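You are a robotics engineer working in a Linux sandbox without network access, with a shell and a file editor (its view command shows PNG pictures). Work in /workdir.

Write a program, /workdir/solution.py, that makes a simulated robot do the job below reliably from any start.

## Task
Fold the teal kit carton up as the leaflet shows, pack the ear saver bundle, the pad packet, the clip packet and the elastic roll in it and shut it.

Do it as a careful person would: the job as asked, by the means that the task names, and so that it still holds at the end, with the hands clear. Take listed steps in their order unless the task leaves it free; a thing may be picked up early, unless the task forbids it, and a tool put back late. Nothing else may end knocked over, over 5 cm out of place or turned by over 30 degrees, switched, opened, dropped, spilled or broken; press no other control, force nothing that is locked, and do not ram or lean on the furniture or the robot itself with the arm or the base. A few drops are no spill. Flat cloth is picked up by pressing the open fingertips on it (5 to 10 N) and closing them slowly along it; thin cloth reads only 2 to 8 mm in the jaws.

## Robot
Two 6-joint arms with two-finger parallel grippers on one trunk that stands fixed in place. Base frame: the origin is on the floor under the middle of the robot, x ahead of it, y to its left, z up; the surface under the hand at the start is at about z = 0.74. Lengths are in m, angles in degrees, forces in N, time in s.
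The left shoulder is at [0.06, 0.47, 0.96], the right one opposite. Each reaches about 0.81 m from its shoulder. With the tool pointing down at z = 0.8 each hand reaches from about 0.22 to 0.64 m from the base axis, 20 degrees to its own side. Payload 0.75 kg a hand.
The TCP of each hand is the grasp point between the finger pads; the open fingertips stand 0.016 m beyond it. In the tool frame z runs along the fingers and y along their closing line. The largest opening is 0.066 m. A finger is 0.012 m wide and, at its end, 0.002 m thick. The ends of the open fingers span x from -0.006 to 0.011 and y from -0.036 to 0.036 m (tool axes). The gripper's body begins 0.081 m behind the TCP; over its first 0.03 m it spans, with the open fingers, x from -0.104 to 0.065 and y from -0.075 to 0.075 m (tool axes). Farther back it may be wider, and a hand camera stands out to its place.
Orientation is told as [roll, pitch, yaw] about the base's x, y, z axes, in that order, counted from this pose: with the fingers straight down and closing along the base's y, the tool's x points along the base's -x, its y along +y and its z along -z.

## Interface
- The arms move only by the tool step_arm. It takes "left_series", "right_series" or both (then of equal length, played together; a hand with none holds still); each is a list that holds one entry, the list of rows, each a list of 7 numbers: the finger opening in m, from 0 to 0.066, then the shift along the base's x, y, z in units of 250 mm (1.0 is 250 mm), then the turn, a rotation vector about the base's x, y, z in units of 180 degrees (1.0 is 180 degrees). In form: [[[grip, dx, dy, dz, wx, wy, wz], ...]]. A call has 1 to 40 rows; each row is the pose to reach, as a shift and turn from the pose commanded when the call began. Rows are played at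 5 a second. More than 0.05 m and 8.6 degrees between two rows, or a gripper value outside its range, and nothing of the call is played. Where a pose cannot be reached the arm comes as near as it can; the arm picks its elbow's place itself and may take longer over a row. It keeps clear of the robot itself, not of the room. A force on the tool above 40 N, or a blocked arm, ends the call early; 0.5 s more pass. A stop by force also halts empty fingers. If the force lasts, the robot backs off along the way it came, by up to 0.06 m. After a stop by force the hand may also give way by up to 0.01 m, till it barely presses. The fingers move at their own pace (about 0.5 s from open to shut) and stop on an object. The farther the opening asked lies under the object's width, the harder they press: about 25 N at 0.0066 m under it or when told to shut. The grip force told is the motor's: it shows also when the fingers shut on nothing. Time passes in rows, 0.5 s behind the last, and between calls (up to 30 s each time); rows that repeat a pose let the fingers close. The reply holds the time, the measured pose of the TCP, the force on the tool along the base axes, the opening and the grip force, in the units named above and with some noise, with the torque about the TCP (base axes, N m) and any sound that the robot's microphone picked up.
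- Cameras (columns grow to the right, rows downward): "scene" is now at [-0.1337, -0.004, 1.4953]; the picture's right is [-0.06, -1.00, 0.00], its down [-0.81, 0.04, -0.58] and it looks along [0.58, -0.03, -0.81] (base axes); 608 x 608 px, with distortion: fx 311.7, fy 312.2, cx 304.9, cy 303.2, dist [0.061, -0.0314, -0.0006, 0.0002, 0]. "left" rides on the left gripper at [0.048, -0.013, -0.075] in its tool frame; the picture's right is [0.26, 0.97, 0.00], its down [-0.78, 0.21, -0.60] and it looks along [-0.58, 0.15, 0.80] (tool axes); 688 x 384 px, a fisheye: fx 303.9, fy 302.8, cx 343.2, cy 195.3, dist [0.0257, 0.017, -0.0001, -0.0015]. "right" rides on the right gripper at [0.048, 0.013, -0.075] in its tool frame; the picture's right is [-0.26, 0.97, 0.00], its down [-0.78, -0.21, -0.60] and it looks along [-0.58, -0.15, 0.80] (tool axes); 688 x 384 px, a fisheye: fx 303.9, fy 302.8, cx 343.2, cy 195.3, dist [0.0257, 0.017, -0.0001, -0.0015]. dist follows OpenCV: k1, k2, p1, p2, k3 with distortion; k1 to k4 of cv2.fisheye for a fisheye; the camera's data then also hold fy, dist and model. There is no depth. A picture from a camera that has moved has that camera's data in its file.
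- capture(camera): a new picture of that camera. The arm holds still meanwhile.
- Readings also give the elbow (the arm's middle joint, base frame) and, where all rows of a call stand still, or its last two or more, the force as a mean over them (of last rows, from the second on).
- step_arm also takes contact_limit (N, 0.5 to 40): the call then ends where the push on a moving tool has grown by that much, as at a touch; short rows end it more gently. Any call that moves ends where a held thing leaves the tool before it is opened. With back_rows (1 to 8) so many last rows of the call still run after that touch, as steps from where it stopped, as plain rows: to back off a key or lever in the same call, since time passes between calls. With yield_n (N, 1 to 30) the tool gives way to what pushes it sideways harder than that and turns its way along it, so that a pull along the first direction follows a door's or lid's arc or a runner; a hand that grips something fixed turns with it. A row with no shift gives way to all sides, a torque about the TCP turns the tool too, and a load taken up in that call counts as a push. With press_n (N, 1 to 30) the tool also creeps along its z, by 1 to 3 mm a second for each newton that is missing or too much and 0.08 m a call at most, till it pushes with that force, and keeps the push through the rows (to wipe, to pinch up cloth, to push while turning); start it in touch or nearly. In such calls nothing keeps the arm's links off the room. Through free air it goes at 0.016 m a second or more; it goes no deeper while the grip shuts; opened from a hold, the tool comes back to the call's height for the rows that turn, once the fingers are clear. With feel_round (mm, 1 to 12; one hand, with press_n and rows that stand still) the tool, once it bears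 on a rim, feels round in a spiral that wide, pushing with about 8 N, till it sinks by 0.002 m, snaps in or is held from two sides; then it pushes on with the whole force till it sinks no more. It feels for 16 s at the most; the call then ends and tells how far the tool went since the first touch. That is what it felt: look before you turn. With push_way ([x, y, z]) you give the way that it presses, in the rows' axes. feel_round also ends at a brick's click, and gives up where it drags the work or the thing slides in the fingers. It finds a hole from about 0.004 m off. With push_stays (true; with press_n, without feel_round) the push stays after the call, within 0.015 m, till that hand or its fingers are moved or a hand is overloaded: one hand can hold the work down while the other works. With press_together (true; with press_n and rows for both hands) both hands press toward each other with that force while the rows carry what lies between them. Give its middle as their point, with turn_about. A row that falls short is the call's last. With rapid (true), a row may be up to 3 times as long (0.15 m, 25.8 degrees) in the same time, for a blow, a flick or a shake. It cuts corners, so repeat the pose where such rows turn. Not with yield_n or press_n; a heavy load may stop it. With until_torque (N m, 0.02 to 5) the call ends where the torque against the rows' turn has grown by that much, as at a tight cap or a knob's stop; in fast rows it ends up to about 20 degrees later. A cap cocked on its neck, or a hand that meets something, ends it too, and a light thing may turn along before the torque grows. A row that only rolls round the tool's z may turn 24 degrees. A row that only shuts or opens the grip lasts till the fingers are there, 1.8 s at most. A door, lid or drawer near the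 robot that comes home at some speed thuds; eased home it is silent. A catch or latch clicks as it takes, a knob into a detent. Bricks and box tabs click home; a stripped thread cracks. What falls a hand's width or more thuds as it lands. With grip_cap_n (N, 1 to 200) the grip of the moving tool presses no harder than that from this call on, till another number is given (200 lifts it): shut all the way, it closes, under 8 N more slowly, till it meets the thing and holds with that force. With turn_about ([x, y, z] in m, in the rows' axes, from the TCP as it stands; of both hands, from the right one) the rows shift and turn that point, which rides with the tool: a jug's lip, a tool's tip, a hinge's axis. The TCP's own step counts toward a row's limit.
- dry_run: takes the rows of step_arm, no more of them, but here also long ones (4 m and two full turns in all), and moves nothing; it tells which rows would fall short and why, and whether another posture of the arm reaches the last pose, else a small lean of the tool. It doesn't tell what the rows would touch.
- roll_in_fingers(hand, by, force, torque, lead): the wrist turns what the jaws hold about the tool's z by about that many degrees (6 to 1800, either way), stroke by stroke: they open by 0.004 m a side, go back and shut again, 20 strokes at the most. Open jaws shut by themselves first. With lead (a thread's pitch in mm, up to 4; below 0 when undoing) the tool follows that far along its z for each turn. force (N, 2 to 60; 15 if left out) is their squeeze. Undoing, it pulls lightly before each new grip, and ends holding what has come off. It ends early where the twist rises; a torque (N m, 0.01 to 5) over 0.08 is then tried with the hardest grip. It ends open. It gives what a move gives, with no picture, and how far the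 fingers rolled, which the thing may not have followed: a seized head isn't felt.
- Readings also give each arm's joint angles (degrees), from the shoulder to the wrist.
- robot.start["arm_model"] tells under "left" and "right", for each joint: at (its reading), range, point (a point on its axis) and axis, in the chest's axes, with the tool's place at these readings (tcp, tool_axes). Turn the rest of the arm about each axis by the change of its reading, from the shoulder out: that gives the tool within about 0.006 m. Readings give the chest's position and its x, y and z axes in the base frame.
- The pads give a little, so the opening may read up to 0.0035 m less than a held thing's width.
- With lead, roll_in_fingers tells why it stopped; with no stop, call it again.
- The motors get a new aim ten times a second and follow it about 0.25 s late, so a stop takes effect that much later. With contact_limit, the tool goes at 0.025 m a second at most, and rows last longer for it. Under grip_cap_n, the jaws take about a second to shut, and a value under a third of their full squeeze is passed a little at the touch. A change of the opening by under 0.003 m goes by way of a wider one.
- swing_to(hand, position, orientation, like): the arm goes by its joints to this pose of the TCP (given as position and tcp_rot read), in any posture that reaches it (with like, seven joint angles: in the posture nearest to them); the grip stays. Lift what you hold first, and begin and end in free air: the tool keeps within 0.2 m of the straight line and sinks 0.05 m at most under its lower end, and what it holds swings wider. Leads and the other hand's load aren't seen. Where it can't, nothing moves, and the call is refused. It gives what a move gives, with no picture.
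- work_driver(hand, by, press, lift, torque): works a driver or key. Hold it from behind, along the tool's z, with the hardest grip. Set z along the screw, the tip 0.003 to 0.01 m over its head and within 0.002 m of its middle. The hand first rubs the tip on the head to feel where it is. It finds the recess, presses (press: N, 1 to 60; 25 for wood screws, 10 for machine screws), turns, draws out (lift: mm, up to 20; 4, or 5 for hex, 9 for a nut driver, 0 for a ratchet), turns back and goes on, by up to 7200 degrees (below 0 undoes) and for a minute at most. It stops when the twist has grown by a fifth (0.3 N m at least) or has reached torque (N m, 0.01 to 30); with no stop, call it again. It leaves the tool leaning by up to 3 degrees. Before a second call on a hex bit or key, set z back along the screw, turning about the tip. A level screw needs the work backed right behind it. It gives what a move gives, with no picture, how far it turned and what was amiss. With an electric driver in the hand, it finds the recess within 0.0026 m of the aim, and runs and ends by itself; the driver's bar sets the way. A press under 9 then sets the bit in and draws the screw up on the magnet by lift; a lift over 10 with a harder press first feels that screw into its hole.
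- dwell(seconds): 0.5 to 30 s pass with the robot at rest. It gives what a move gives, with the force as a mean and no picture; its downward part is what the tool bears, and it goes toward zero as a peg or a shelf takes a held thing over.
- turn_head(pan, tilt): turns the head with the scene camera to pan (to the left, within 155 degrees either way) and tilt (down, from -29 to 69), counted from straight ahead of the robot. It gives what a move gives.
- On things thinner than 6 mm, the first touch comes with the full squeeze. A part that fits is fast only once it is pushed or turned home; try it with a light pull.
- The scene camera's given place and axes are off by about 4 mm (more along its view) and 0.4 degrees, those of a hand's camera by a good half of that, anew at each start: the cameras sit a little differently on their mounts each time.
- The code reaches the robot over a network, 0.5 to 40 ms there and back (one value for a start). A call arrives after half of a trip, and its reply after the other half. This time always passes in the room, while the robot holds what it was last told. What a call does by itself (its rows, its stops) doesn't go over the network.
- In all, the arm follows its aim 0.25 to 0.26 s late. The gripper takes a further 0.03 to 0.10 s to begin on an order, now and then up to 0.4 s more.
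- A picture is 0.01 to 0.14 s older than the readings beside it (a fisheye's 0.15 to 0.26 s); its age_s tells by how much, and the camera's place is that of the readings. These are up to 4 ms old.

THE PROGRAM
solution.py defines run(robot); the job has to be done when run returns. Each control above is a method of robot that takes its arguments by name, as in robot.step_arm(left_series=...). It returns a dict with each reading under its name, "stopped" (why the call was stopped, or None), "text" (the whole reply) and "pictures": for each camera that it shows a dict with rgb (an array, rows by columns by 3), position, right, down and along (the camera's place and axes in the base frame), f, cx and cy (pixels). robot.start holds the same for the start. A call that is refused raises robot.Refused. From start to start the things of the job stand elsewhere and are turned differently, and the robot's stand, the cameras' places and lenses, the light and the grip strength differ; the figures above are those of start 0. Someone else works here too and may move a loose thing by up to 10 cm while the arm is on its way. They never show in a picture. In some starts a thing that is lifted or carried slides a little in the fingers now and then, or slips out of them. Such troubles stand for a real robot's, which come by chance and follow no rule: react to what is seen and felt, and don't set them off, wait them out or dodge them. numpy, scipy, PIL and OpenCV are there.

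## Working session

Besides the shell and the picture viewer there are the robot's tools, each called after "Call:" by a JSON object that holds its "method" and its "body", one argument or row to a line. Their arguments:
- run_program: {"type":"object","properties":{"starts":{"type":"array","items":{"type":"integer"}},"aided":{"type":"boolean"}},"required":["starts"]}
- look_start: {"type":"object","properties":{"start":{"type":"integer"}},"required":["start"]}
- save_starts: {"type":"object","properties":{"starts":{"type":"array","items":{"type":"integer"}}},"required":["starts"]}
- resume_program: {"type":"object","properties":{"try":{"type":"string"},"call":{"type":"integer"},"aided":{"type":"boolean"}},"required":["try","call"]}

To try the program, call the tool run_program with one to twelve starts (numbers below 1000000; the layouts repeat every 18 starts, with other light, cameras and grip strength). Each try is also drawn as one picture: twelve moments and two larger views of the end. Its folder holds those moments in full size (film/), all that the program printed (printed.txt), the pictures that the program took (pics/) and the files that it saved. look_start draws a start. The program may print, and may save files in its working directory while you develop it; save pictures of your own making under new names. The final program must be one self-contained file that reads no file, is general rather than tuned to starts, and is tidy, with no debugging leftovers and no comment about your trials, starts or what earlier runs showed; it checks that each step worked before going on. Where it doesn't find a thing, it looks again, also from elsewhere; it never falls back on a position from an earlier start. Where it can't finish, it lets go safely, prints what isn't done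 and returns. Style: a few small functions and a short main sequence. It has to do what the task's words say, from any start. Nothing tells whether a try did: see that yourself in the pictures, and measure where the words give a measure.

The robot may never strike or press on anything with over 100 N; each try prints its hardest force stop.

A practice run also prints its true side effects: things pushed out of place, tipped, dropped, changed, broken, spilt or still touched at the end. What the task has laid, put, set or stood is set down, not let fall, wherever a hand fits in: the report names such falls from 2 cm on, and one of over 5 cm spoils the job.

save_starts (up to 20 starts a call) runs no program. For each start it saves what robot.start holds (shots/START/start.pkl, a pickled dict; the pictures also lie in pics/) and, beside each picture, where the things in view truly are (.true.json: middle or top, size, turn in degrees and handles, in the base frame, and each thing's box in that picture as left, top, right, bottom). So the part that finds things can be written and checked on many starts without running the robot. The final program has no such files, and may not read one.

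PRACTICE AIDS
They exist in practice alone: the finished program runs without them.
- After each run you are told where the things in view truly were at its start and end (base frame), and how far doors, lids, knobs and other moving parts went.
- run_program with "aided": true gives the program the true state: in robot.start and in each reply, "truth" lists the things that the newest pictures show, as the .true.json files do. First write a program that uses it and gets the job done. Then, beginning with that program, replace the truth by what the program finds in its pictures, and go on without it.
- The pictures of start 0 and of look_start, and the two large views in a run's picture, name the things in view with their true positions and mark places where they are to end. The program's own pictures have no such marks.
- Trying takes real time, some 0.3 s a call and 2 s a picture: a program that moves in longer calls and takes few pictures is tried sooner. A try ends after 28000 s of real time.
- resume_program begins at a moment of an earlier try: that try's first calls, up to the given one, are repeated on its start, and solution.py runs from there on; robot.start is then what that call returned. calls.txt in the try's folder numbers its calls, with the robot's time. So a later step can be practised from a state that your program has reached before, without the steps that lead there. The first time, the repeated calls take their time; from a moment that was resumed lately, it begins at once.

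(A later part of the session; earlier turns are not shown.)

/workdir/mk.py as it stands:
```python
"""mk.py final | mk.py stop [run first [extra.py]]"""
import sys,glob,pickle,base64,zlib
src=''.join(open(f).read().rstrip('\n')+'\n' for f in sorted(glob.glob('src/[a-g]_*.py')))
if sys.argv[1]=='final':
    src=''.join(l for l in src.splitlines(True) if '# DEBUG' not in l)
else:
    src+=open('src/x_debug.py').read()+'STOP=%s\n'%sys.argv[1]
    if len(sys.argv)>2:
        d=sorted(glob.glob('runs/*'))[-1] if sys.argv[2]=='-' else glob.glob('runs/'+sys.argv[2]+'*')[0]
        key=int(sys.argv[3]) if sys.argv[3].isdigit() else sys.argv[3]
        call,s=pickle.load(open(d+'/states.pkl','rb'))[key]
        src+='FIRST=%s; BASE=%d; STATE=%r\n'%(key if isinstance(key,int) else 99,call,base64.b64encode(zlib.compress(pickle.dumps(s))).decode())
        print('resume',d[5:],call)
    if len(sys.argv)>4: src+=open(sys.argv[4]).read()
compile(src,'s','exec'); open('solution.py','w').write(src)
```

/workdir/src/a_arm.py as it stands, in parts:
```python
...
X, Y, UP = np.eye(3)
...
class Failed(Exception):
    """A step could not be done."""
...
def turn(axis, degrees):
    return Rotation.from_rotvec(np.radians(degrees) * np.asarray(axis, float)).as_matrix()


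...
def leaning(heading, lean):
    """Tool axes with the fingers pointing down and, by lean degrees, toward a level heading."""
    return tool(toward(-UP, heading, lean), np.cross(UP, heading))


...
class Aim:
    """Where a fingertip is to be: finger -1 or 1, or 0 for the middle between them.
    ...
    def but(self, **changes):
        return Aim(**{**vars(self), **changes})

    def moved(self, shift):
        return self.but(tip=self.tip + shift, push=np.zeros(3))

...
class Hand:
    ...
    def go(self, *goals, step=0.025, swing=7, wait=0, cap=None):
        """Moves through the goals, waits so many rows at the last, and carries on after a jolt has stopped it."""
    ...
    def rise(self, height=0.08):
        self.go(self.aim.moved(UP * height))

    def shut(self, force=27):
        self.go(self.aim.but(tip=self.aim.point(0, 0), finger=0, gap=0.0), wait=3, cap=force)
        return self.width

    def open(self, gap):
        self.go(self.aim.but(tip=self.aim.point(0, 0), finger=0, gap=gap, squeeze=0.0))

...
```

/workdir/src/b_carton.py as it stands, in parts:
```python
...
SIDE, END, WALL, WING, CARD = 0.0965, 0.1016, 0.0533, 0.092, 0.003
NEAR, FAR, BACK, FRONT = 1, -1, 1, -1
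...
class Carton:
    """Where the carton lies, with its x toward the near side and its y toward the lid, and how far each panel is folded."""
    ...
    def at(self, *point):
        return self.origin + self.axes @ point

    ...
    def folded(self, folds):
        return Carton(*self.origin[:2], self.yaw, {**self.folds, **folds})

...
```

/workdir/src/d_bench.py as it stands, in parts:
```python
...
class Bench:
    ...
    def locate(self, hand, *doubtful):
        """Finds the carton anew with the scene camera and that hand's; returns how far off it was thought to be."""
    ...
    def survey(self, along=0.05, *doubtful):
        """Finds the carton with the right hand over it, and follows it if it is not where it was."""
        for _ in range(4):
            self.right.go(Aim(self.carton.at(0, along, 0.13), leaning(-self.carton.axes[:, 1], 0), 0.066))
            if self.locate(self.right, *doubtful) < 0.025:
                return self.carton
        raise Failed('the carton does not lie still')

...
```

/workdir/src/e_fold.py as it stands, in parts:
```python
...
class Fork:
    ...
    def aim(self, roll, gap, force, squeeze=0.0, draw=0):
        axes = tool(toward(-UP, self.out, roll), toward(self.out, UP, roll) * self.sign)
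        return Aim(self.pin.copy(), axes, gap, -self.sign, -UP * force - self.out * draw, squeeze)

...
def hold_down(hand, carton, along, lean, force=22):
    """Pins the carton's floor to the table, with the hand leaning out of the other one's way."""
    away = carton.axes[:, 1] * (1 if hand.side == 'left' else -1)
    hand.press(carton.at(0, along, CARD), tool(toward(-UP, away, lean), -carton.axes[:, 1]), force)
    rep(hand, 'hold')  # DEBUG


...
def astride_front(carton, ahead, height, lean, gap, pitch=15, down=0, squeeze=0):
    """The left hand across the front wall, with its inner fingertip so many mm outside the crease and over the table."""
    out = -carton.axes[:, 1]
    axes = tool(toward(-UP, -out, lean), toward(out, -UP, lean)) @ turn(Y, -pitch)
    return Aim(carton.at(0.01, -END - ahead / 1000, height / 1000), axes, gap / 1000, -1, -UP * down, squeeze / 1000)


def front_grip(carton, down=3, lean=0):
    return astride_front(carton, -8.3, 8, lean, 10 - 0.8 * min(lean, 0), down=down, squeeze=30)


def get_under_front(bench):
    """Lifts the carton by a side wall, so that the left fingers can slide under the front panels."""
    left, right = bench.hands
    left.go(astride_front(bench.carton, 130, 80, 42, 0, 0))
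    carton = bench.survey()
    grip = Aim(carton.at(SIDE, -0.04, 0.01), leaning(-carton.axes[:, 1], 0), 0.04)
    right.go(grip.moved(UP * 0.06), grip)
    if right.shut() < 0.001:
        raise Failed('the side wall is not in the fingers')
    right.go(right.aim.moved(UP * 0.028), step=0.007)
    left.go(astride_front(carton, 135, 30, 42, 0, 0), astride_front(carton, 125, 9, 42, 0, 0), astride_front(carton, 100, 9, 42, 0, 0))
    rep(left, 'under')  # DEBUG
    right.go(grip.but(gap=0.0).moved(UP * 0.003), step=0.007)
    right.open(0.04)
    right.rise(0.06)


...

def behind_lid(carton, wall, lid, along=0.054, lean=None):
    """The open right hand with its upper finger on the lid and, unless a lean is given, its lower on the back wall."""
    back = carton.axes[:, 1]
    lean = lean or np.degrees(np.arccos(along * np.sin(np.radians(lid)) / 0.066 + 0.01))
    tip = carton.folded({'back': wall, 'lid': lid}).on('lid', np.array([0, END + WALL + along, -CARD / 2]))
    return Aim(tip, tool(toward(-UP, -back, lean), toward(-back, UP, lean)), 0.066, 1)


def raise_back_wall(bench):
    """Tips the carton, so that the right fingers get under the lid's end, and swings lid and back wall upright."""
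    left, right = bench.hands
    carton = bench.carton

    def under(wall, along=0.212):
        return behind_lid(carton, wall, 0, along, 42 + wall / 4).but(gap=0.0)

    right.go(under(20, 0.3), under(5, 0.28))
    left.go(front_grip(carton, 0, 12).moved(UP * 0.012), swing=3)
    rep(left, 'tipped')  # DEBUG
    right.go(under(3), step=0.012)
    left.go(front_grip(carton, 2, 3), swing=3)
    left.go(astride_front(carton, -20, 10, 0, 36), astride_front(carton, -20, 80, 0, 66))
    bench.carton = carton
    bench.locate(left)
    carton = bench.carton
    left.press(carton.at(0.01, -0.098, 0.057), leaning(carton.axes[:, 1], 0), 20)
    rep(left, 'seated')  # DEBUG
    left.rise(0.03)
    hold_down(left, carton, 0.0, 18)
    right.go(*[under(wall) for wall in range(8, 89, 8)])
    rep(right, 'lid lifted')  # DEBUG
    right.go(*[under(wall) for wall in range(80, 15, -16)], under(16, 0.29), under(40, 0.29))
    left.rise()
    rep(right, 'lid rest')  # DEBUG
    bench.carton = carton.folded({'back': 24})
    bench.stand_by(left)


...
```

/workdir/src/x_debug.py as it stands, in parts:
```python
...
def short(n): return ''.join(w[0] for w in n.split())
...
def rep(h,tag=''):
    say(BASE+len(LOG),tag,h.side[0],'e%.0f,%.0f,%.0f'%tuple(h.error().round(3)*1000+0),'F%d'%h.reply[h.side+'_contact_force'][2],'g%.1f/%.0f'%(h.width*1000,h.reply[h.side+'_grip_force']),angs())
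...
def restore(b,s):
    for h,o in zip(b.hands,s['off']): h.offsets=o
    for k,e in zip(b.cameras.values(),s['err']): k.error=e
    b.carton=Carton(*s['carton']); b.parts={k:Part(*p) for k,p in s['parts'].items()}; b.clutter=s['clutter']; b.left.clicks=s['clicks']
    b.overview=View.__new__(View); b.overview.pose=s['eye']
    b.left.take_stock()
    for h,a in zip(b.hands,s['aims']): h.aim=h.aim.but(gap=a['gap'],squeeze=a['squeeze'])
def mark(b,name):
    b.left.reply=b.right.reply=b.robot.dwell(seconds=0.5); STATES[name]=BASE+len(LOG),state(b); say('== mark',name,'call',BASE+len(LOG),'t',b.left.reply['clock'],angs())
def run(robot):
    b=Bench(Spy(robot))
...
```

```bash
cd /workdir; cat > ex.py <<'EOF'
def EXTRA(b):
    left=b.left
    carton=b.carton
    for stage in [
        (96, 30, 45, 0, 0), (85, 48, 45, 0, 0), (60, 55, 45, 0, 0), (32, 70, 45, 20, 0), (12, 74, 45, 50, 0), (10, 58, 45, 62, 0),
        (-4, 66, 45, 62, 0), (-19, 74, 45, 62, 0), (-34, 79, 45, 62, 5), (-41, 79, 45, 62, 10), (-41, 60, 30, 51, 15), (-41, 48, 20, 46, 15),
        (-37, 35, 10, 39, 15), (-29, 25, 3, 31, 15), (-20, 18, 0, 22, 15), (-14, 14, 0, 16, 15)]:
        left.go(astride_front(carton,*stage),step=0.008,swing=4,cap=27); rep(left,str(stage[:2]))
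        if stage[:2]==(-34,79): mark(b,'up')
    left.go(front_grip(carton).moved(UP*0.005), step=0.004, wait=3, cap=200)
    rep(left, 'pinch')
    mark(b,'pinch')
    for lean in (-12,0):
        if left.clicks<2 or lean==0:
            left.go(front_grip(carton, 12, lean), swing=3); rep(left, 'shear %d'%lean)
EOF
python3 mk.py 5 083 under ex.py
```

```text
resume 083_start108 227
```

Call:
{"method": "resume_program", "body": {
  "try": "083_start108",
  "call": 227,
  "aided": true
}}

```text
start 108: the program ran to its end; ended at 458 s after 23 calls; force stops 0; side effects: none; picture: runs/086_start108/film.png
truly, at the start (base frame, m): teal kit carton middle [0.444, -0.228, 0.741], turned 170.0 degrees; ear saver bundle middle [0.297, 0.033, 0.75], turned 141.0 degrees; teal kit carton inside top [0.444, -0.23, 0.743], turned 170.0 degrees; pad packet middle [0.518, 0.07, 0.751], turned 31.0 degrees; clip packet middle [0.508, 0.167, 0.751], turned -26.0 degrees; elastic roll middle [0.254, 0.193, 0.75], turned -111.0 degrees; wide pad middle [0.245, 0.28, 0.749], turned -85.0 degrees; shield visor middle [0.499, 0.39, 0.82], turned -93.0 degrees; chin guard middle [0.391, 0.39, 0.747], turned -88.0 degrees; wide pad middle [0.245, 0.35, 0.749], turned -88.0 degrees; teal kit carton inner wall middle [0.478, -0.044, 0.741], turned to 0.0 degrees (shut 90.0, open 0.0); teal kit carton right side middle [0.323, -0.206, 0.741], turned to 0.0 degrees (shut 90.0, open 0.0); teal kit carton right front ear middle [0.346, -0.081, 0.741], turned to -0.0 degrees (shut 90.0, open 0.0); teal kit carton wall top middle [0.472, -0.073, 0.741], turned to -0.0 degrees (shut 90.0, open 0.0); temple pad middle [0.3, 0.415, 0.749], turned -86.0 degrees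; teal kit carton front wall middle [0.467, -0.102, 0.741], turned to -0.0 degrees (shut 90.0, open 0.0)
truly, at the end (base frame, m): teal kit carton middle [0.385, -0.259, 0.741], turned -178.0 degrees; ear saver bundle middle [0.31, 0.185, 0.75], turned 91.0 degrees; teal kit carton inside top [0.385, -0.261, 0.743], turned -178.0 degrees; pad packet middle [0.443, 0.189, 0.751], turned -90.0 degrees; clip packet middle [0.508, 0.167, 0.751], turned -26.0 degrees; elastic roll middle [0.254, 0.193, 0.75], turned -111.0 degrees; teal kit carton front wall middle [0.38, -0.131, 0.747], turned to 12.5 degrees (shut 90.0, open 0.0); teal kit carton inner wall middle [0.378, -0.073, 0.76], turned to -0.2 degrees (shut 90.0, open 0.0); teal kit carton wall top middle [0.379, -0.102, 0.754], turned to -0.4 degrees (shut 90.0, open 0.0); teal kit carton right front ear middle [0.311, -0.158, 0.77], turned to 80.2 degrees (shut 90.0, open 0.0); teal kit carton left front ear middle [0.452, -0.152, 0.771], turned to 79.1 degrees (shut 90.0, open 0.0); teal kit carton right side middle [0.286, -0.263, 0.768], turned to 85.1 degrees (shut 90.0, open 0.0); teal kit carton left side middle [0.485, -0.255, 0.768], turned to 82.6 degrees (shut 90.0, open 0.0); teal kit carton right back ear middle [0.319, -0.36, 0.77], turned to 89.2 degrees (shut 90.0, open 0.0); teal kit carton left back ear middle [0.46, -0.353, 0.772], turned to 91.7 degrees (shut 90.0, open 0.0); teal kit carton back wall middle [0.39, -0.387, 0.741], turned to -0.0 degrees (shut 90.0, open 0.0)
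truly, parts that move: teal kit carton inner wall turns from 90 (shut) to 0 (open) degrees: 0 at the start, -0.2 to 10.9 on the way, -0.2 at the end; teal kit carton right side turns from 90 (shut) to 0 (open) degrees: 0 at the start, 0 to 86.6 on the way, 85.1 at the end; teal kit carton right front ear turns from 90 (shut) to 0 (open) degrees: -0 at the start, -0 to 81.1 on the way, 80.2 at the end; teal kit carton wall top turns from 90 (shut) to 0 (open) degrees: -0 at the start, -0.4 to 12 on the way, -0.4 at the end; teal kit carton front wall turns from 90 (shut) to 0 (open) degrees: -0 at the start, -0 to 38.5 on the way, 12.5 at the end; teal kit carton back wall turns from 90 (shut) to 0 (open) degrees: 0.1 at the start, 0 to 0.4 on the way, -0 at the end; teal kit carton right back ear turns from 90 (shut) to 0 (open) degrees: 90.8 at the start, 89.2 to 90.8 on the way, 89.2 at the end; teal kit carton left back ear turns from 90 (shut) to 0 (open) degrees: 93.2 at the start, 91.7 to 93.2 on the way, 91.7 at the end
```

```bash
cd /workdir; cat $(ls -d runs/*|tail -1)/out.txt | grep -v " see "
```

```text
230 (96, 30) l e1,6,-6 F-2 g0.0/0 iw=6 wt=6 rbe=91 lbe=93 fw=9 rs=87 ls=83 rfe=81 lfe=80 C380,-124,741/179/0
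231 (85, 48) l e3,4,-3 F-3 g0.0/0 iw=11 wt=12 fw=15 C381,-129,742/179/0
232 (60, 55) l e1,3,-2 F-1 g0.0/0 iw=8 wt=9 fw=22 C381,-152,742/180/0
233 (32, 70) l e0,3,-2 F-1 g19.8/0 fw=32 C382,-170,742/180/0
234 (12, 74) l e1,2,0 F-1 g49.4/0 iw=7 wt=7 fw=37 C383,-186,742/180/0
235 (10, 58) l e1,1,0 F-1 g61.4/0 iw=4 wt=4 rbe=89 lbe=92 fw=28 C383,-203,742/181/0
236 (-4, 66) l e1,2,-3 F-3 g61.4/0 fw=31 C383,-212,742/181/0
237 (-19, 74) l e1,2,-2 F0 g61.4/0 fw=36 C383,-220,742/181/0
238 (-34, 79) l e1,1,-3 F-3 g61.4/0 iw=6 wt=6 fw=38 C384,-233,742/181/0
== mark up call 239 t 441.1 
240 (-41, 79) l e1,2,-4 F-5 g61.4/0 rs=85 C384,-241,742/182/0
241 (-41, 60) l e-1,1,-1 F-2 g51.5/0 iw=1 wt=1 fw=16 C385,-259,742/182/0
242 (-41, 48) l e-1,0,1 F0 g46.3/0 
243 (-37, 35) l e0,1,2 F0 g39.5/0 
244 (-29, 25) l e0,0,2 F-2 g31.5/0 fw=12 
245 (-20, 18) l e0,1,1 F-2 g22.1/0 
246 (-14, 14) l e0,-1,0 F-2 g16.1/0 
247 pinch l e0,0,-3 F-2 g0.0/24 
== mark pinch call 248 t 454.2 
249 shear -12 l e-4,2,-8 F4 g0.0/24 
250 shear 0 l e-4,7,-6 F10 g0.0/24 
```

```bash
cd /workdir; python3 - <<'EOF'
s=open('src/x_debug.py').read()
s=s.replace("""h.aim=h.aim.but(gap=a['gap'],squeeze=a['squeeze'])
""","""h.aim=h.aim.but(gap=a['gap'],squeeze=a['squeeze'])
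    for h,a in zip(b.hands,s['aims']):
        if a['push'].any(): h.go(Aim(**a))
""")
open('src/x_debug.py','w').write(s)
EOF
python3 mk.py 5 083 under ex.py
```

```text
resume 083_start108 227
```

Call:
{"method": "resume_program", "body": {
  "try": "083_start108",
  "call": 227,
  "aided": true
}}

```text
start 108: the program ran to its end; ended at 469 s after 32 calls; force stops 1, the hardest at 40 N; side effects: kit box is still touched; kit box front is still touched; kit box inner is still touched; picture: runs/087_start108/film.png
truly, at the start (base frame, m): teal kit carton middle [0.444, -0.228, 0.741], turned 170.0 degrees; ear saver bundle middle [0.297, 0.033, 0.75], turned 141.0 degrees; teal kit carton inside top [0.444, -0.23, 0.743], turned 170.0 degrees; pad packet middle [0.518, 0.07, 0.751], turned 31.0 degrees; clip packet middle [0.508, 0.167, 0.751], turned -26.0 degrees; elastic roll middle [0.254, 0.193, 0.75], turned -111.0 degrees; wide pad middle [0.245, 0.28, 0.749], turned -85.0 degrees; shield visor middle [0.499, 0.39, 0.82], turned -93.0 degrees; chin guard middle [0.391, 0.39, 0.747], turned -88.0 degrees; wide pad middle [0.245, 0.35, 0.749], turned -88.0 degrees; teal kit carton inner wall middle [0.478, -0.044, 0.741], turned to 0.0 degrees (shut 90.0, open 0.0); teal kit carton right side middle [0.323, -0.206, 0.741], turned to 0.0 degrees (shut 90.0, open 0.0); teal kit carton right front ear middle [0.346, -0.081, 0.741], turned to -0.0 degrees (shut 90.0, open 0.0); teal kit carton wall top middle [0.472, -0.073, 0.741], turned to -0.0 degrees (shut 90.0, open 0.0); temple pad middle [0.3, 0.415, 0.749], turned -86.0 degrees; teal kit carton front wall middle [0.467, -0.102, 0.741], turned to -0.0 degrees (shut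 90.0, open 0.0)
truly, at the end (base frame, m): teal kit carton middle [0.378, -0.126, 0.741], turned 179.0 degrees; ear saver bundle middle [0.31, 0.185, 0.75], turned 91.0 degrees; teal kit carton inside top [0.378, -0.127, 0.743], turned 179.0 degrees; pad packet middle [0.443, 0.189, 0.751], turned -90.0 degrees; clip packet middle [0.508, 0.167, 0.751], turned -26.0 degrees; elastic roll middle [0.254, 0.193, 0.75], turned -111.0 degrees; teal kit carton wall top middle [0.381, -0.025, 0.798], turned to 6.7 degrees (shut 90.0, open 0.0); teal kit carton front wall middle [0.381, -0.024, 0.768], turned to 90.3 degrees (shut 90.0, open 0.0); teal kit carton inner wall middle [0.381, -0.026, 0.827], turned to -5.3 degrees (shut 90.0, open 0.0); teal kit carton right front ear middle [0.309, -0.026, 0.772], turned to 90.5 degrees (shut 90.0, open 0.0); teal kit carton left front ear middle [0.453, -0.03, 0.773], turned to 90.7 degrees (shut 90.0, open 0.0); teal kit carton back wall middle [0.375, -0.254, 0.741], turned to 0.1 degrees (shut 90.0, open 0.0); teal kit carton left back ear middle [0.449, -0.224, 0.773], turned to 93.1 degrees (shut 90.0, open 0.0); teal kit carton right back ear middle [0.304, -0.222, 0.772], turned to 90.7 degrees (shut 90.0, open 0.0); teal kit carton left side middle [0.48, -0.128, 0.768], turned to 79.0 degrees (shut 90.0, open 0.0); teal kit carton right side middle [0.277, -0.123, 0.768], turned to 80.6 degrees (shut 90.0, open 0.0)
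truly, parts that move: teal kit carton inner wall turns from 90 (shut) to 0 (open) degrees: 0 at the start, -5.6 to 14.5 on the way, -5.3 at the end; teal kit carton right side turns from 90 (shut) to 0 (open) degrees: 0 at the start, 0 to 86.6 on the way, 80.6 at the end; teal kit carton right front ear turns from 90 (shut) to 0 (open) degrees: -0 at the start, -0 to 109.1 on the way, 90.5 at the end; teal kit carton wall top turns from 90 (shut) to 0 (open) degrees: -0 at the start, -0 to 96.2 on the way, 6.7 at the end; teal kit carton front wall turns from 90 (shut) to 0 (open) degrees: -0 at the start, -0 to 92.9 on the way, 90.3 at the end; teal kit carton back wall turns from 90 (shut) to 0 (open) degrees: 0.1 at the start, 0.1 to 0.3 on the way, 0.1 at the end; teal kit carton right back ear turns from 90 (shut) to 0 (open) degrees: 90.8 at the start, 90.7 to 90.8 on the way, 90.7 at the end; teal kit carton left back ear turns from 90 (shut) to 0 (open) degrees: 93.2 at the start, 93.1 to 93.2 on the way, 93.1 at the end
```

```bash
cd /workdir; cat $(ls -d runs/*|tail -1)/out.txt | grep -v " see "
```

```text
231 (96, 30) l e0,7,-7 F-3 g0.0/0 iw=6 wt=7 rbe=91 lbe=93 fw=7 rs=87 ls=83 rfe=81 lfe=80 C379,-124,741/180/0
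232 (85, 48) l e1,6,-4 F-1 g0.0/0 iw=14 wt=20 fw=9 
233 (60, 55) l e3,4,-1 F0 g0.0/0 iw=13 wt=47 fw=13 
234 (32, 70) l e3,3,-1 F-1 g19.8/0 wt=62 fw=29 
235 (12, 74) l e2,1,3 F1 g49.7/0 iw=11 wt=67 fw=44 
236 (10, 58) l e2,1,2 F1 g61.9/0 wt=96 fw=29 rs=85 
237 (-4, 66) l e2,2,-1 F-1 g61.6/0 iw=9 wt=94 fw=42 
238 (-19, 74) l e2,2,-2 F-1 g61.9/1 iw=1 wt=51 
239 (-34, 79) l e4,5,-7 F-4 g62.4/2 fw=55 rs=83 rfe=83 
== mark up call 240 t 443.0 lfe=82 
241 (-41, 79) l e4,5,-6 F-5 g62.1/2 fw=67 ls=81 rfe=85 lfe=84 
STOP 6 stopped in row 6 (left hand): the held thing left the tool; the commanded pose i
246 (-41, 60) l e4,6,-5 F-9 g52.0/2 fw=62 rs=81 rfe=83 lfe=82 C379,-128,741/179/0
247 (-41, 48) l e3,5,-1 F-2 g46.3/2 wt=44 fw=67 ls=79 lfe=84 
248 (-37, 35) l e4,4,0 F-1 g39.5/0 wt=46 fw=71 rfe=85 
249 (-29, 25) l e4,2,2 F0 g30.9/1 wt=51 fw=75 lfe=86 
250 (-20, 18) l e4,0,10 F5 g24.7/18 wt=46 
251 (-14, 14) l e4,-2,14 F10 g23.7/23 wt=44 
252 pinch l e4,-2,19 F13 g16.1/28 iw=-2 wt=36 fw=78 rfe=87 
== mark pinch call 253 t 461.2 
STOP 6 stopped in row 6 (left hand): the force on the tool passed its limit at 40 N (th
258 shear -12 l e5,-8,26 F28 g2.6/33 iw=-5 wt=18 fw=93 rfe=109 lfe=105 C378,-126,741/179/0
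259 shear 0 l e5,-2,27 F29 g1.8/33 wt=7 fw=90 rfe=90 lfe=91 
```

```bash
cd /workdir; cat > ex.py <<'EOF'
def fine():
    return ' '.join('%s=%.1f'%(short(n),TRUE[n]['now']) for n in ('front wall','wall top','inner wall','right side','left side'))
def hold_side(b,side):
    c=b.carton; r=b.right
    grip = Aim(c.at(SIDE*side, 0.04, 0.008), leaning(-c.axes[:, 1], 25), 0.04)
    r.go(grip.moved(UP * 0.07), grip); r.shut(); r.go(r.aim.but(push=-UP*10,axes=turn(c.axes[:,1],-4*side)@grip.axes)); rep(r,'side '+fine())
def EXTRA(b):
    left=b.left
    carton=b.carton
    for stage in [
        (96, 30, 45, 0, 0), (85, 48, 45, 0, 0), (60, 55, 45, 0, 0), (32, 70, 45, 20, 0), (8, 78, 45, 50, 0),
        (-10, 77, 45, 60, 0), (-26, 75, 44, 58, 5), (-42, 72, 42, 54, 10), (-46, 58, 27, 50, 15, 3), (-45, 44, 15, 45, 15, 10),
        (-37, 30, 5, 36, 15, 10), (-26, 18, 0, 26, 15, 8), (-17, 8, 0, 18, 15, 4)]:
        left.go(astride_front(carton,*stage),step=0.008,swing=4,cap=27); rep(left,str(stage[:2]))
    left.go(front_grip(carton), step=0.004, wait=3, cap=200)
    rep(left, 'pinch '+fine())
    b.right.rise()
    mark(b,'pinch')
    left.go(front_grip(carton), wait=3, cap=9); rep(left,'light '+fine())
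    for side in (FAR,NEAR):
        hold_side(b,side); b.right.open(0.04); b.right.rise(0.07); rep(b.right,'off '+fine())
    left.go(astride_front(carton,-10,8,0,13,15),cap=200); rep(left,'again '+fine())
    left.go(front_grip(carton), wait=3); rep(left,'hard '+fine())
    for lean in (-12,0):
        if left.clicks<2 or lean==0:
            left.go(front_grip(carton, 12, lean), swing=3); rep(left, 'shear %d '%lean+fine())
EOF
python3 mk.py 5 083 under ex.py
```

```text
resume 083_start108 227
```

Call:
{"method": "resume_program", "body": {
  "try": "083_start108",
  "call": 227,
  "aided": true
}}

```text
start 108: the program ran to its end; ended at 485 s after 34 calls; force stops 0; side effects: kit box front is still touched; kit box inner is still touched; picture: runs/088_start108/film.png
truly, at the start (base frame, m): teal kit carton middle [0.444, -0.228, 0.741], turned 170.0 degrees; ear saver bundle middle [0.297, 0.033, 0.75], turned 141.0 degrees; teal kit carton inside top [0.444, -0.23, 0.743], turned 170.0 degrees; pad packet middle [0.518, 0.07, 0.751], turned 31.0 degrees; clip packet middle [0.508, 0.167, 0.751], turned -26.0 degrees; elastic roll middle [0.254, 0.193, 0.75], turned -111.0 degrees; wide pad middle [0.245, 0.28, 0.749], turned -85.0 degrees; shield visor middle [0.499, 0.39, 0.82], turned -93.0 degrees; chin guard middle [0.391, 0.39, 0.747], turned -88.0 degrees; wide pad middle [0.245, 0.35, 0.749], turned -88.0 degrees; teal kit carton inner wall middle [0.478, -0.044, 0.741], turned to 0.0 degrees (shut 90.0, open 0.0); teal kit carton right side middle [0.323, -0.206, 0.741], turned to 0.0 degrees (shut 90.0, open 0.0); teal kit carton right front ear middle [0.346, -0.081, 0.741], turned to -0.0 degrees (shut 90.0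, open 0.0); teal kit carton wall top middle [0.472, -0.073, 0.741], turned to -0.0 degrees (shut 90.0, open 0.0); temple pad middle [0.3, 0.415, 0.749], turned -86.0 degrees; teal kit carton front wall middle [0.467, -0.102, 0.741], turned to -0.0 degrees (shut 90.0, open 0.0)
truly, at the end (base frame, m): teal kit carton middle [0.382, -0.121, 0.742], turned 179.0 degrees; ear saver bundle middle [0.31, 0.185, 0.75], turned 91.0 degrees; teal kit carton inside top [0.382, -0.123, 0.743], turned 179.0 degrees; pad packet middle [0.443, 0.189, 0.751], turned -90.0 degrees; clip packet middle [0.508, 0.167, 0.751], turned -26.0 degrees; elastic roll middle [0.254, 0.193, 0.75], turned -111.0 degrees; teal kit carton front wall middle [0.384, -0.019, 0.768], turned to 89.7 degrees (shut 90.0, open 0.0); teal kit carton inner wall middle [0.384, -0.026, 0.77], turned to 100.7 degrees (shut 90.0, open 0.0); teal kit carton wall top middle [0.384, -0.023, 0.795], turned to 79.8 degrees (shut 90.0, open 0.0); teal kit carton right front ear middle [0.317, -0.022, 0.767], turned to 89.6 degrees (shut 90.0, open 0.0); teal kit carton right side middle [0.286, -0.119, 0.769], turned to 91.1 degrees (shut 90.0, open 0.0); teal kit carton left front ear middle [0.451, -0.024, 0.768], turned to 89.6 degrees (shut 90.0, open 0.0); teal kit carton right back ear middle [0.314, -0.218, 0.768], turned to 90.5 degrees (shut 90.0, open 0.0); teal kit carton left side middle [0.478, -0.123, 0.769], turned to 90.9 degrees (shut 90.0, open 0.0); teal kit carton back wall middle [0.38, -0.25, 0.742], turned to -0.4 degrees (shut 90.0, open 0.0); teal kit carton left back ear middle [0.447, -0.219, 0.768], turned to 92.9 degrees (shut 90.0, open 0.0)
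truly, parts that move: teal kit carton inner wall turns from 90 (shut) to 0 (open) degrees: 0 at the start, 0 to 110.6 on the way, 100.7 at the end; teal kit carton right side turns from 90 (shut) to 0 (open) degrees: 0 at the start, 0 to 91.5 on the way, 91.1 at the end; teal kit carton right front ear turns from 90 (shut) to 0 (open) degrees: -0 at the start, -0 to 98.8 on the way, 89.6 at the end; teal kit carton wall top turns from 90 (shut) to 0 (open) degrees: -0 at the start, -0 to 91 on the way, 79.8 at the end; teal kit carton front wall turns from 90 (shut) to 0 (open) degrees: -0 at the start, -0 to 91.2 on the way, 89.7 at the end; teal kit carton back wall turns from 90 (shut) to 0 (open) degrees: 0.1 at the start, -0.4 to 0.1 on the way, -0.4 at the end; teal kit carton right back ear turns from 90 (shut) to 0 (open) degrees: 90.8 at the start, 90.5 to 90.8 on the way, 90.5 at the end; teal kit carton left back ear turns from 90 (shut) to 0 (open) degrees: 93.2 at the start, 92.9 to 93.2 on the way, 92.9 at the end
```

```bash
cd /workdir; cat $(ls -d runs/*|tail -1)/out.txt | grep -v " see "
```

```text
231 (96, 30) l e0,7,-7 F-3 g0.0/0 iw=6 wt=7 rbe=91 lbe=93 fw=7 rs=87 ls=83 rfe=81 lfe=80 C379,-124,741/180/0
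232 (85, 48) l e1,6,-4 F-1 g0.0/0 iw=14 wt=20 fw=9 
233 (60, 55) l e3,4,-1 F0 g0.0/0 iw=13 wt=47 fw=13 
234 (32, 70) l e3,3,-1 F-1 g19.8/0 wt=62 fw=29 
235 (8, 78) l e2,2,3 F2 g49.7/0 iw=10 fw=49 rs=85 rfe=83 
236 (-10, 77) l e2,1,3 F3 g59.5/0 wt=66 fw=60 rfe=84 lfe=83 
237 (-26, 75) l e2,0,3 F0 g57.7/1 fw=73 rs=83 ls=81 rfe=87 lfe=86 
238 (-42, 72) l e2,0,3 F1 g54.3/2 iw=8 wt=59 fw=89 rfe=95 lfe=100 
239 (-46, 58) l e2,2,4 F4 g50.4/0 iw=28 fw=91 ls=84 rfe=99 lfe=103 
240 (-45, 44) l e-1,5,-8 F1 g45.5/1 iw=58 wt=71 fw=87 rs=87 ls=87 rfe=89 lfe=89 
241 (-37, 30) l e-5,5,-11 F0 g36.7/1 iw=66 wt=86 rs=89 ls=89 
242 (-26, 18) l e-5,0,-5 F0 g26.5/2 iw=71 wt=91 fw=89 
243 (-17, 8) l e-5,-4,6 F5 g19.8/10 iw=83 wt=83 
244 pinch fw=89.9 wt=70.8 iw=109.3 rs=88.5 ls=88.4 l e-5,-4,6 F3 g8.3/28 iw=109 wt=71 
== mark pinch call 246 t 453.8 C382,-124,742/179/0
247 light fw=89.9 wt=71.2 iw=108.9 rs=88.5 ls=88.4 l e-1,-3,6 F6 g8.6/11 
250 side fw=89.9 wt=71.8 iw=108.3 rs=88.5 ls=91.5 r e1,0,2 F7 g2.1/33 ls=92 
252 off fw=89.9 wt=71.9 iw=108.2 rs=88.5 ls=91.4 r e1,0,-2 F-2 g40.0/0 
255 side fw=89.9 wt=72.2 iw=107.9 rs=91.5 ls=91.4 r e2,1,2 F2 g1.8/33 wt=72 rs=92 
257 off fw=89.9 wt=72.3 iw=107.9 rs=91.4 ls=91.3 r e-1,0,-1 F-2 g39.8/0 
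258 again fw=89.4 wt=71.6 iw=101.8 rs=91.2 ls=91.0 l e-1,-2,6 F1 g14.0/4 iw=102 C382,-121,742/179/0
259 hard fw=90.0 wt=69.5 iw=110.6 rs=91.1 ls=90.9 l e0,-3,6 F5 g8.6/16 iw=111 wt=70 C383,-124,742/179/0
   SOUND 260 click, click
260 shear -12 fw=90.5 wt=79.8 iw=100.6 rs=91.1 ls=90.9 l e0,-5,3 F7 g11.4/33 iw=101 wt=80 fw=90 C383,-122,741/179/0
261 shear 0 fw=89.7 wt=79.8 iw=100.7 rs=91.1 ls=90.9 l e-1,0,4 F12 g8.3/33 
```

```bash
cd /workdir; python3 - <<'EOF'
s=open('src/e_fold.py').read()
a=s.index('def get_under_front'); b=s.index('def behind_lid')
new='''def take_side(hand, carton, side, along, lean):
    grip = Aim(carton.at(SIDE * side, along, 0.009), leaning(-carton.axes[:, 1], lean), 0.04)
    hand.go(grip.moved(UP * 0.07), grip)
    return hand.shut() > 0.001


def leave_side(hand):
    hand.open(0.04)
    hand.rise(0.07)


def get_under_front(bench):
    """Lifts the carton by a side wall, so that the left fingers can slide under the front panels."""
    left, right = bench.hands
    left.go(astride_front(bench.carton, 130, 80, 42, 0, 0))
    carton = bench.survey()
    if take_side(right, carton, NEAR, -0.04, 0):
        right.go(right.aim.moved(UP * 0.036), step=0.007)
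        left.go(*[astride_front(carton, ahead, height, 42, 0, 0) for ahead, height in [(135, 30), (125, 6), (96, 6)]])
        rep(left, 'under')  # DEBUG
        right.go(right.aim.moved(-UP * 0.033), step=0.007)
    leave_side(right)


# The inner fingertip's way over the front wall: mm outside the crease and over the table, lean, gap, pitch and push.
ROLL = [(94, 26, 45, 0, 0), (84, 46, 45, 0, 0), (60, 55, 45, 0, 0), (32, 70, 45, 20, 0), (8, 78, 45, 50, 0),
        (-10, 77, 45, 60, 0), (-26, 75, 44, 58, 5), (-42, 72, 42, 56, 10), (-46, 58, 27, 52, 15, 3),
        (-45, 44, 15, 46, 15, 10), (-37, 30, 5, 36, 15, 10), (-26, 18, 0, 26, 15, 8), (-17, 8, 0, 18, 15, 4)]


def roll_front_wall(bench):
    """Lifts the front panels over the ears and rolls them down inside; the left hand keeps them pinched."""
    left, right = bench.hands
    for _ in range(3):
        get_under_front(bench)
        if bench.locate(right) > 0.015:
            continue
        carton = bench.carton
        hold_down(right, carton, 0.04, 28, 25)
        left.go(*[astride_front(carton, *stage) for stage in ROLL], step=0.008, swing=4, cap=200)
        rep(left, 'rolled')  # DEBUG
        left.go(front_grip(carton), step=0.004, wait=3)
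        rep(left, 'pinch')  # DEBUG
        right.rise()
        if 0.006 < left.width < 0.015:
            bench.carton = carton.folded({'front': 90, 'top': 85, 'inner': 95})
            return
        left.go(astride_front(carton, -30, 14, 0, 66), astride_front(carton, -30, 120, 0, 66))
    raise Failed('the front wall would not roll over')


def lock_tabs(bench):
    """Sets the side walls upright, which lowers their ears, and shears the doubled wall until its tabs click home."""
    (left, right), carton = bench.hands, bench.carton
    for lean in (-12, -16, -20):
        left.go(astride_front(carton, -10, 8, 0, 13, down=3))
        for side in (FAR, NEAR):
            take_side(right, carton, side, 0.04, 25)
            right.go(right.aim.but(push=-UP * 10, axes=turn(carton.axes[:, 1], side * lean / 4) @ right.aim.axes))
            leave_side(right)
            rep(right, 'squared')  # DEBUG
        left.go(front_grip(carton), wait=3, cap=200)
        left.go(front_grip(carton, 12, lean), swing=3)
        rep(left, 'shear')  # DEBUG
        left.go(front_grip(carton, 14), swing=3)
        rep(left, 'back')  # DEBUG
        if left.clicks + right.clicks >= 2:
            return
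    raise Failed('the tabs would not click home')


'''
s=s[:a]+new+s[b:]
s=s.replace('''    left, right = bench.hands
    carton = bench.carton

    def under(''','''    left, right = bench.hands
    carton = Carton(0.378, -0.02).folded({**bench.carton.folds, ('side', NEAR): 90, ('side', FAR): 90})

    def under(''').replace('''    right.go(under(20, 0.3), under(5, 0.28))
''','''    right.rise(0.02)
    left.go(front_grip(carton), step=0.012, swing=3)
    rep(left, 'drawn')  # DEBUG
    right.go(under(20, 0.3), under(5, 0.28))
''')
open('src/e_fold.py','w').write(s)
EOF
python3 mk.py 8 079 5
```

```text
resume 079_start108 209
```

Call:
{"method": "resume_program", "body": {
  "try": "079_start108",
  "call": 209,
  "aided": true
}}

```text
start 108: the program ran to its end; ended at 540 s after 76 calls; force stops 0; side effects: kit box is still touched; kit box front is still touched; kit box inner is still touched; picture: runs/089_start108/film.png
truly, at the start (base frame, m): teal kit carton middle [0.444, -0.228, 0.741], turned 170.0 degrees; ear saver bundle middle [0.297, 0.033, 0.75], turned 141.0 degrees; teal kit carton inside top [0.444, -0.23, 0.743], turned 170.0 degrees; pad packet middle [0.518, 0.07, 0.751], turned 31.0 degrees; clip packet middle [0.508, 0.167, 0.751], turned -26.0 degrees; elastic roll middle [0.254, 0.193, 0.75], turned -111.0 degrees; wide pad middle [0.245, 0.28, 0.749], turned -85.0 degrees; shield visor middle [0.499, 0.39, 0.82], turned -93.0 degrees; chin guard middle [0.391, 0.39, 0.747], turned -88.0 degrees; wide pad middle [0.245, 0.35, 0.749], turned -88.0 degrees; teal kit carton inner wall middle [0.478, -0.044, 0.741], turned to 0.0 degrees (shut 90.0, open 0.0); teal kit carton right side middle [0.323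, -0.206, 0.741], turned to 0.0 degrees (shut 90.0, open 0.0); teal kit carton right front ear middle [0.346, -0.081, 0.741], turned to -0.0 degrees (shut 90.0, open 0.0); teal kit carton wall top middle [0.472, -0.073, 0.741], turned to -0.0 degrees (shut 90.0, open 0.0); temple pad middle [0.3, 0.415, 0.749], turned -86.0 degrees; teal kit carton front wall middle [0.467, -0.102, 0.741], turned to -0.0 degrees (shut 90.0, open 0.0)
truly, at the end (base frame, m): teal kit carton middle [0.385, -0.121, 0.752], turned 180.0 degrees; ear saver bundle middle [0.31, 0.185, 0.75], turned 91.0 degrees; teal kit carton inside top [0.385, -0.123, 0.753], turned 180.0 degrees; pad packet middle [0.443, 0.189, 0.751], turned -90.0 degrees; clip packet middle [0.508, 0.167, 0.751], turned -26.0 degrees; elastic roll middle [0.254, 0.193, 0.75], turned -111.0 degrees; teal kit carton front wall middle [0.385, -0.023, 0.789], turned to 90.5 degrees (shut 90.0, open 0.0); teal kit carton inner wall middle [0.385, -0.03, 0.792], turned to 120.1 degrees (shut 90.0, open 0.0); teal kit carton wall top middle [0.385, -0.03, 0.817], turned to 59.3 degrees (shut 90.0, open 0.0); teal kit carton right front ear middle [0.319, -0.026, 0.788], turned to 90.0 degrees (shut 90.0, open 0.0); teal kit carton right side middle [0.289, -0.124, 0.779], turned to 91.6 degrees (shut 90.0, open 0.0); teal kit carton left front ear middle [0.452, -0.027, 0.788], turned to 90.0 degrees (shut 90.0, open 0.0); teal kit carton right back ear middle [0.318, -0.222, 0.767], turned to 89.4 degrees (shut 90.0, open 0.0); teal kit carton left side middle [0.481, -0.124, 0.779], turned to 90.7 degrees (shut 90.0, open 0.0); teal kit carton back wall middle [0.385, -0.249, 0.742], turned to 6.0 degrees (shut 90.0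, open 0.0); teal kit carton left back ear middle [0.452, -0.221, 0.768], turned to 91.6 degrees (shut 90.0, open 0.0)
truly, parts that move: teal kit carton inner wall turns from 90 (shut) to 0 (open) degrees: 0 at the start, 0 to 121.9 on the way, 120.1 at the end; teal kit carton right side turns from 90 (shut) to 0 (open) degrees: 0 at the start, 0 to 91.7 on the way, 91.6 at the end; teal kit carton right front ear turns from 90 (shut) to 0 (open) degrees: -0 at the start, -0 to 90 on the way, 90 at the end; teal kit carton wall top turns from 90 (shut) to 0 (open) degrees: -0 at the start, -0.1 to 59.9 on the way, 59.3 at the end; teal kit carton front wall turns from 90 (shut) to 0 (open) degrees: -0 at the start, -0 to 90.5 on the way, 90.5 at the end; teal kit carton left back ear turns from 90 (shut) to 0 (open) degrees: 93.3 at the start, 91.6 to 93.3 on the way, 91.6 at the end; teal kit carton right back ear turns from 90 (shut) to 0 (open) degrees: 90.8 at the start, 89.4 to 90.8 on the way, 89.4 at the end; teal kit carton back wall turns from 90 (shut) to 0 (open) degrees: 0 at the start, -1.3 to 6.4 on the way, 6 at the end
```

```bash
cd /workdir; cat $(ls -d runs/*|tail -1)/out.txt
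```

```text
215 see 376,-117/180.2 err -5,-2/-0.8
219 under l e4,6,-2 F1 g0.0/0 rfe=81 lbe=93 rbe=91 ls=83 rs=81 lfe=80 C381,-118,761/179/9
224 see 376,-123/179.1 err -5,-0/-0.9
226 hold r e-1,0,0 F18 g0.0/26 wt=3 fw=6 rs=87 iw=2 C380,-124,741/180/0
227 rolled l e-1,-7,22 F18 g22.1/29 rfe=90 ls=86 wt=44 fw=89 iw=110 lfe=90 C381,-126,741/179/0
228 pinch l e0,-6,19 F12 g8.1/29 ls=88 wt=58 fw=90 iw=121 
== mark 6 call 230 t 438.3 
236 squared r e-1,0,-2 F-2 g39.8/0 wt=54 C381,-119,741/179/0
241 squared r e0,1,-1 F-3 g39.8/0 rs=91 
243 shear l e0,-2,2 F7 g10.9/33 wt=60 iw=120 C383,-120,744/180/1
244 back l e-1,2,-1 F8 g8.1/33 C382,-118,742/180/0
250 squared r e0,0,-3 F-2 g40.0/0 lbe=92 ls=90 wt=52 rs=88 C383,-116,741/180/0
255 squared r e0,0,-1 F-3 g39.8/0 wt=55 rs=92 C383,-118,741/180/0
257 shear l e-1,-3,6 F10 g11.7/33 bw=3 wt=59 C383,-119,747/180/3
258 back l e-2,3,-3 F8 g8.1/33 bw=-1 C382,-118,742/180/0
264 squared r e1,0,-2 F-3 g40.0/0 ls=92 wt=53 rs=90 
269 squared r e0,0,-2 F-3 g40.0/0 rs=92 iw=121 
STOP 9 row 7 (row 7: joint 2 at its end (1 is at the shoulder); short by 0.005 m and 5.
STOP 4 row 1 (row 1: joint 2 at its end (1 is at the shoulder); short by 0.005 m and 1.
STOP 4 row 1 (row 1: joint 2 at its end (1 is at the shoulder); short by 0.009 m and 2.
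STOP 4 row 1 (row 1: joint 2 at its end (1 is at the shoulder); short by 0.008 m and 2.
STOP 4 row 1 (row 1: joint 2 at its end (1 is at the shoulder); short by 0.008 m and 1.
FAILED the left arm is blocked
```

```bash
cd /workdir; cat > ex.py <<'EOF'
def fine():
    return ' '.join('%s=%.1f'%(short(n),TRUE[n]['now']) for n in ('front wall','wall top','inner wall','right side','left side'))
def EXTRA(b):
    left,right=b.hands
    carton=b.carton=Carton(0.378, -0.02).folded(b.carton.folds)
    right.rise(0.02)
    left.go(astride_front(carton, -8.3, 20, 0, 10, down=3, squeeze=30), step=0.012, swing=3); rep(left,'drawn '+fine())
    def stroke():
        left.go(astride_front(carton,-24,20,0,30),astride_front(carton,-24,44,0,30)); rep(left,'up '+fine())
        for st in [(-12,44,0,13),(-15,32,0,16),(-18,20,0,19),(-18,8,0,19)]:
            left.go(astride_front(carton,*st,down=6),step=0.004); rep(left,str(st[:2])+fine())
    stroke()
    left.go(astride_front(carton, -10, 8, 0, 13, down=3))
    for side in (FAR, NEAR):
        take_side(right, carton, side, 0.04, 25)
        right.go(right.aim.but(push=-UP * 10, axes=turn(carton.axes[:, 1], -3*side) @ right.aim.axes))
        leave_side(right)
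        rep(right, 'squared '+fine())
    mark(b,'sq')
    stroke(); stroke()
    left.go(front_grip(carton), wait=3, cap=200); rep(left,'hard '+fine())
    for lean in (-12,0):
        left.go(front_grip(carton, 12, lean), swing=3); rep(left, 'shear %d '%lean+fine())
EOF
python3 mk.py 6 089 6 ex.py
```

```text
resume 089_start108 230
```

Call:
{"method": "resume_program", "body": {
  "try": "089_start108",
  "call": 230,
  "aided": true
}}

```text
start 108: the program ran to its end; ended at 512 s after 44 calls; force stops 0; side effects: kit box front is still touched; kit box inner is still touched; picture: runs/090_start108/film.png
truly, at the start (base frame, m): teal kit carton middle [0.444, -0.228, 0.741], turned 170.0 degrees; ear saver bundle middle [0.297, 0.033, 0.75], turned 141.0 degrees; teal kit carton inside top [0.444, -0.23, 0.743], turned 170.0 degrees; pad packet middle [0.518, 0.07, 0.751], turned 31.0 degrees; clip packet middle [0.508, 0.167, 0.751], turned -26.0 degrees; elastic roll middle [0.254, 0.193, 0.75], turned -111.0 degrees; wide pad middle [0.245, 0.28, 0.749], turned -85.0 degrees; shield visor middle [0.499, 0.39, 0.82], turned -93.0 degrees; chin guard middle [0.391, 0.39, 0.747], turned -88.0 degrees; wide pad middle [0.245, 0.35, 0.749], turned -88.0 degrees; teal kit carton inner wall middle [0.478, -0.044, 0.741], turned to 0.0 degrees (shut 90.0, open 0.0); teal kit carton right side middle [0.323, -0.206, 0.741], turned to 0.0 degrees (shut 90.0, open 0.0); teal kit carton right front ear middle [0.346, -0.081, 0.741], turned to -0.0 degrees (shut 90.0, open 0.0); teal kit carton wall top middle [0.472, -0.073, 0.741], turned to -0.0 degrees (shut 90.0, open 0.0); temple pad middle [0.3, 0.415, 0.749], turned -86.0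 degrees; teal kit carton front wall middle [0.467, -0.102, 0.741], turned to -0.0 degrees (shut 90.0, open 0.0)
truly, at the end (base frame, m): teal kit carton middle [0.382, -0.014, 0.742], turned -179.0 degrees; ear saver bundle middle [0.31, 0.185, 0.75], turned 91.0 degrees; teal kit carton inside top [0.382, -0.016, 0.744], turned -179.0 degrees; pad packet middle [0.443, 0.189, 0.751], turned -90.0 degrees; elastic roll middle [0.254, 0.193, 0.75], turned -111.0 degrees; teal kit carton front wall middle [0.381, 0.087, 0.768], turned to 90.5 degrees (shut 90.0, open 0.0); teal kit carton inner wall middle [0.381, 0.081, 0.772], turned to 120.2 degrees (shut 90.0, open 0.0); teal kit carton wall top middle [0.381, 0.084, 0.796], turned to 59.3 degrees (shut 90.0, open 0.0); teal kit carton right front ear middle [0.313, 0.083, 0.769], turned to 89.9 degrees (shut 90.0, open 0.0); teal kit carton right side middle [0.285, -0.015, 0.769], turned to 88.7 degrees (shut 90.0, open 0.0); teal kit carton right back ear middle [0.315, -0.114, 0.77], turned to 89.2 degrees (shut 90.0, open 0.0); teal kit carton left front ear middle [0.448, 0.085, 0.769], turned to 90.0 degrees (shut 90.0, open 0.0); teal kit carton left side middle [0.479, -0.013, 0.769], turned to 88.4 degrees (shut 90.0, open 0.0); teal kit carton back wall middle [0.384, -0.143, 0.743], turned to -0.7 degrees (shut 90.0, open 0.0); teal kit carton left back ear middle [0.451, -0.111, 0.77], turned to 91.7 degrees (shut 90.0, open 0.0); teal kit carton right lid wing middle [0.272, -0.271, 0.742], turned to 0.3 degrees (shut 90.0, open 0.0)
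truly, parts that move: teal kit carton inner wall turns from 90 (shut) to 0 (open) degrees: 0 at the start, 0 to 122 on the way, 120.2 at the end; teal kit carton right side turns from 90 (shut) to 0 (open) degrees: 0 at the start, 0 to 91.7 on the way, 88.7 at the end; teal kit carton right front ear turns from 90 (shut) to 0 (open) degrees: -0 at the start, -0 to 90 on the way, 89.9 at the end; teal kit carton wall top turns from 90 (shut) to 0 (open) degrees: -0 at the start, -0.1 to 60.3 on the way, 59.3 at the end; teal kit carton front wall turns from 90 (shut) to 0 (open) degrees: -0 at the start, -0 to 90.5 on the way, 90.5 at the end; teal kit carton left back ear turns from 90 (shut) to 0 (open) degrees: 93.3 at the start, 91.7 to 93.3 on the way, 91.7 at the end; teal kit carton right back ear turns from 90 (shut) to 0 (open) degrees: 90.8 at the start, 89.2 to 90.8 on the way, 89.2 at the end; teal kit carton back wall turns from 90 (shut) to 0 (open) degrees: 0 at the start, -1.9 to 2.5 on the way, -0.7 at the end
```

```bash
cd /workdir; cat $(ls -d runs/*|tail -1)/out.txt
```

```text
235 drawn fw=90.5 wt=60.3 iw=119.3 rs=87.9 ls=87.9 l e1,-5,7 F3 g8.1/28 iw=119 wt=60 fw=90 rfe=90 lfe=90 lbe=93 rbe=91 ls=88 rs=88 C382,-23,743/180/1
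236 up fw=87.5 wt=46.0 iw=100.3 rs=87.8 ls=87.8 l e-2,1,-3 F-4 g30.4/1 iw=100 wt=46 fw=88 bw=2 C380,-11,749/180/4
237 (-12, 44)fw=90.3 wt=51.6 iw=121.0 rs=88.0 ls=87.8 l e-3,3,-7 F-1 g12.0/4 iw=121 wt=52 fw=90 C380,-14,746/180/2
238 (-15, 32)fw=89.7 wt=50.1 iw=114.9 rs=87.9 ls=87.4 l e-2,4,-3 F1 g16.6/2 iw=115 wt=50 bw=0 C381,-14,742/180/0
239 (-18, 20)fw=89.9 wt=50.8 iw=117.3 rs=87.6 ls=87.5 l e-1,3,-4 F0 g17.4/3 iw=117 C381,-16,742/180/0
240 (-18, 8)fw=89.8 wt=50.2 iw=117.1 rs=87.6 ls=87.5 l e-1,3,-3 F2 g19.0/5 
STOP 3 stopped in row 2 (left hand): the held thing left the tool; the commanded pose i
249 squared fw=90.2 wt=55.8 iw=118.8 rs=87.8 ls=90.6 r e1,0,-2 F-1 g39.8/0 iw=119 wt=56 ls=91 C382,-14,741/180/0
254 squared fw=90.3 wt=55.2 iw=119.4 rs=91.7 ls=89.6 r e0,0,-2 F-4 g39.8/0 rs=92 
== mark sq call 255 t 482.4 
256 up fw=88.5 wt=43.1 iw=112.5 rs=89.5 ls=89.3 l e0,1,-3 F-3 g28.1/4 iw=112 wt=43 fw=88 rs=90 bw=-2 C384,-12,771/181/3
STOP 4 stopped in row 4 (left hand): the held thing left the tool; the commanded pose i
260 (-12, 44)fw=90.3 wt=55.1 iw=119.4 rs=89.5 ls=89.2 l e-2,3,-7 F-7 g13.3/3 iw=119 wt=55 fw=90 bw=2 C382,-13,761/181/6
261 (-15, 32)fw=89.8 wt=49.9 iw=117.6 rs=89.3 ls=89.1 l e-2,4,-7 F0 g19.0/2 iw=118 wt=50 ls=89 C382,-12,750/181/4
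262 (-18, 20)fw=89.8 wt=49.8 iw=117.6 rs=89.3 ls=89.0 l e-3,4,-7 F0 g19.2/2 bw=1 C382,-13,743/181/1
263 (-18, 8)fw=89.7 wt=50.2 iw=117.3 rs=89.1 ls=88.9 l e-2,4,-3 F4 g19.0/1 C382,-13,741/181/0
264 up fw=88.5 wt=44.8 iw=111.3 rs=88.9 ls=88.9 l e-1,2,-3 F-3 g28.1/3 iw=111 wt=45 fw=88 bw=-1 C384,-11,770/181/3
STOP 4 stopped in row 4 (left hand): the held thing left the tool; the commanded pose i
268 (-12, 44)fw=90.4 wt=52.1 iw=121.7 rs=89.0 ls=88.9 l e-3,4,-7 F-8 g13.5/3 iw=122 wt=52 fw=90 lbe=92 rbe=89 bw=2 C382,-12,761/181/5
269 (-15, 32)fw=90.3 wt=50.8 iw=121.6 rs=88.8 ls=88.7 l e-2,3,-7 F-2 g14.6/2 C383,-14,750/181/4
270 (-18, 20)fw=89.6 wt=50.8 iw=116.0 rs=88.8 ls=88.6 l e-3,5,-6 F0 g19.5/1 iw=116 bw=0 C382,-13,742/181/0
271 (-18, 8)fw=89.7 wt=50.4 iw=116.7 rs=88.6 ls=88.4 l e-2,4,-3 F3 g19.5/2 wt=50 
272 hard fw=90.5 wt=58.0 iw=121.3 rs=88.7 ls=88.4 l e-1,1,-3 F0 g8.3/30 iw=121 wt=58 C383,-16,742/180/1
273 shear -12 fw=90.5 wt=59.4 iw=120.1 rs=88.7 ls=88.4 l e-1,-1,0 F8 g11.2/33 
274 shear 0 fw=90.5 wt=59.3 iw=120.2 rs=88.7 ls=88.4 l e-2,3,-3 F7 g8.3/30 C382,-14,742/181/0
```

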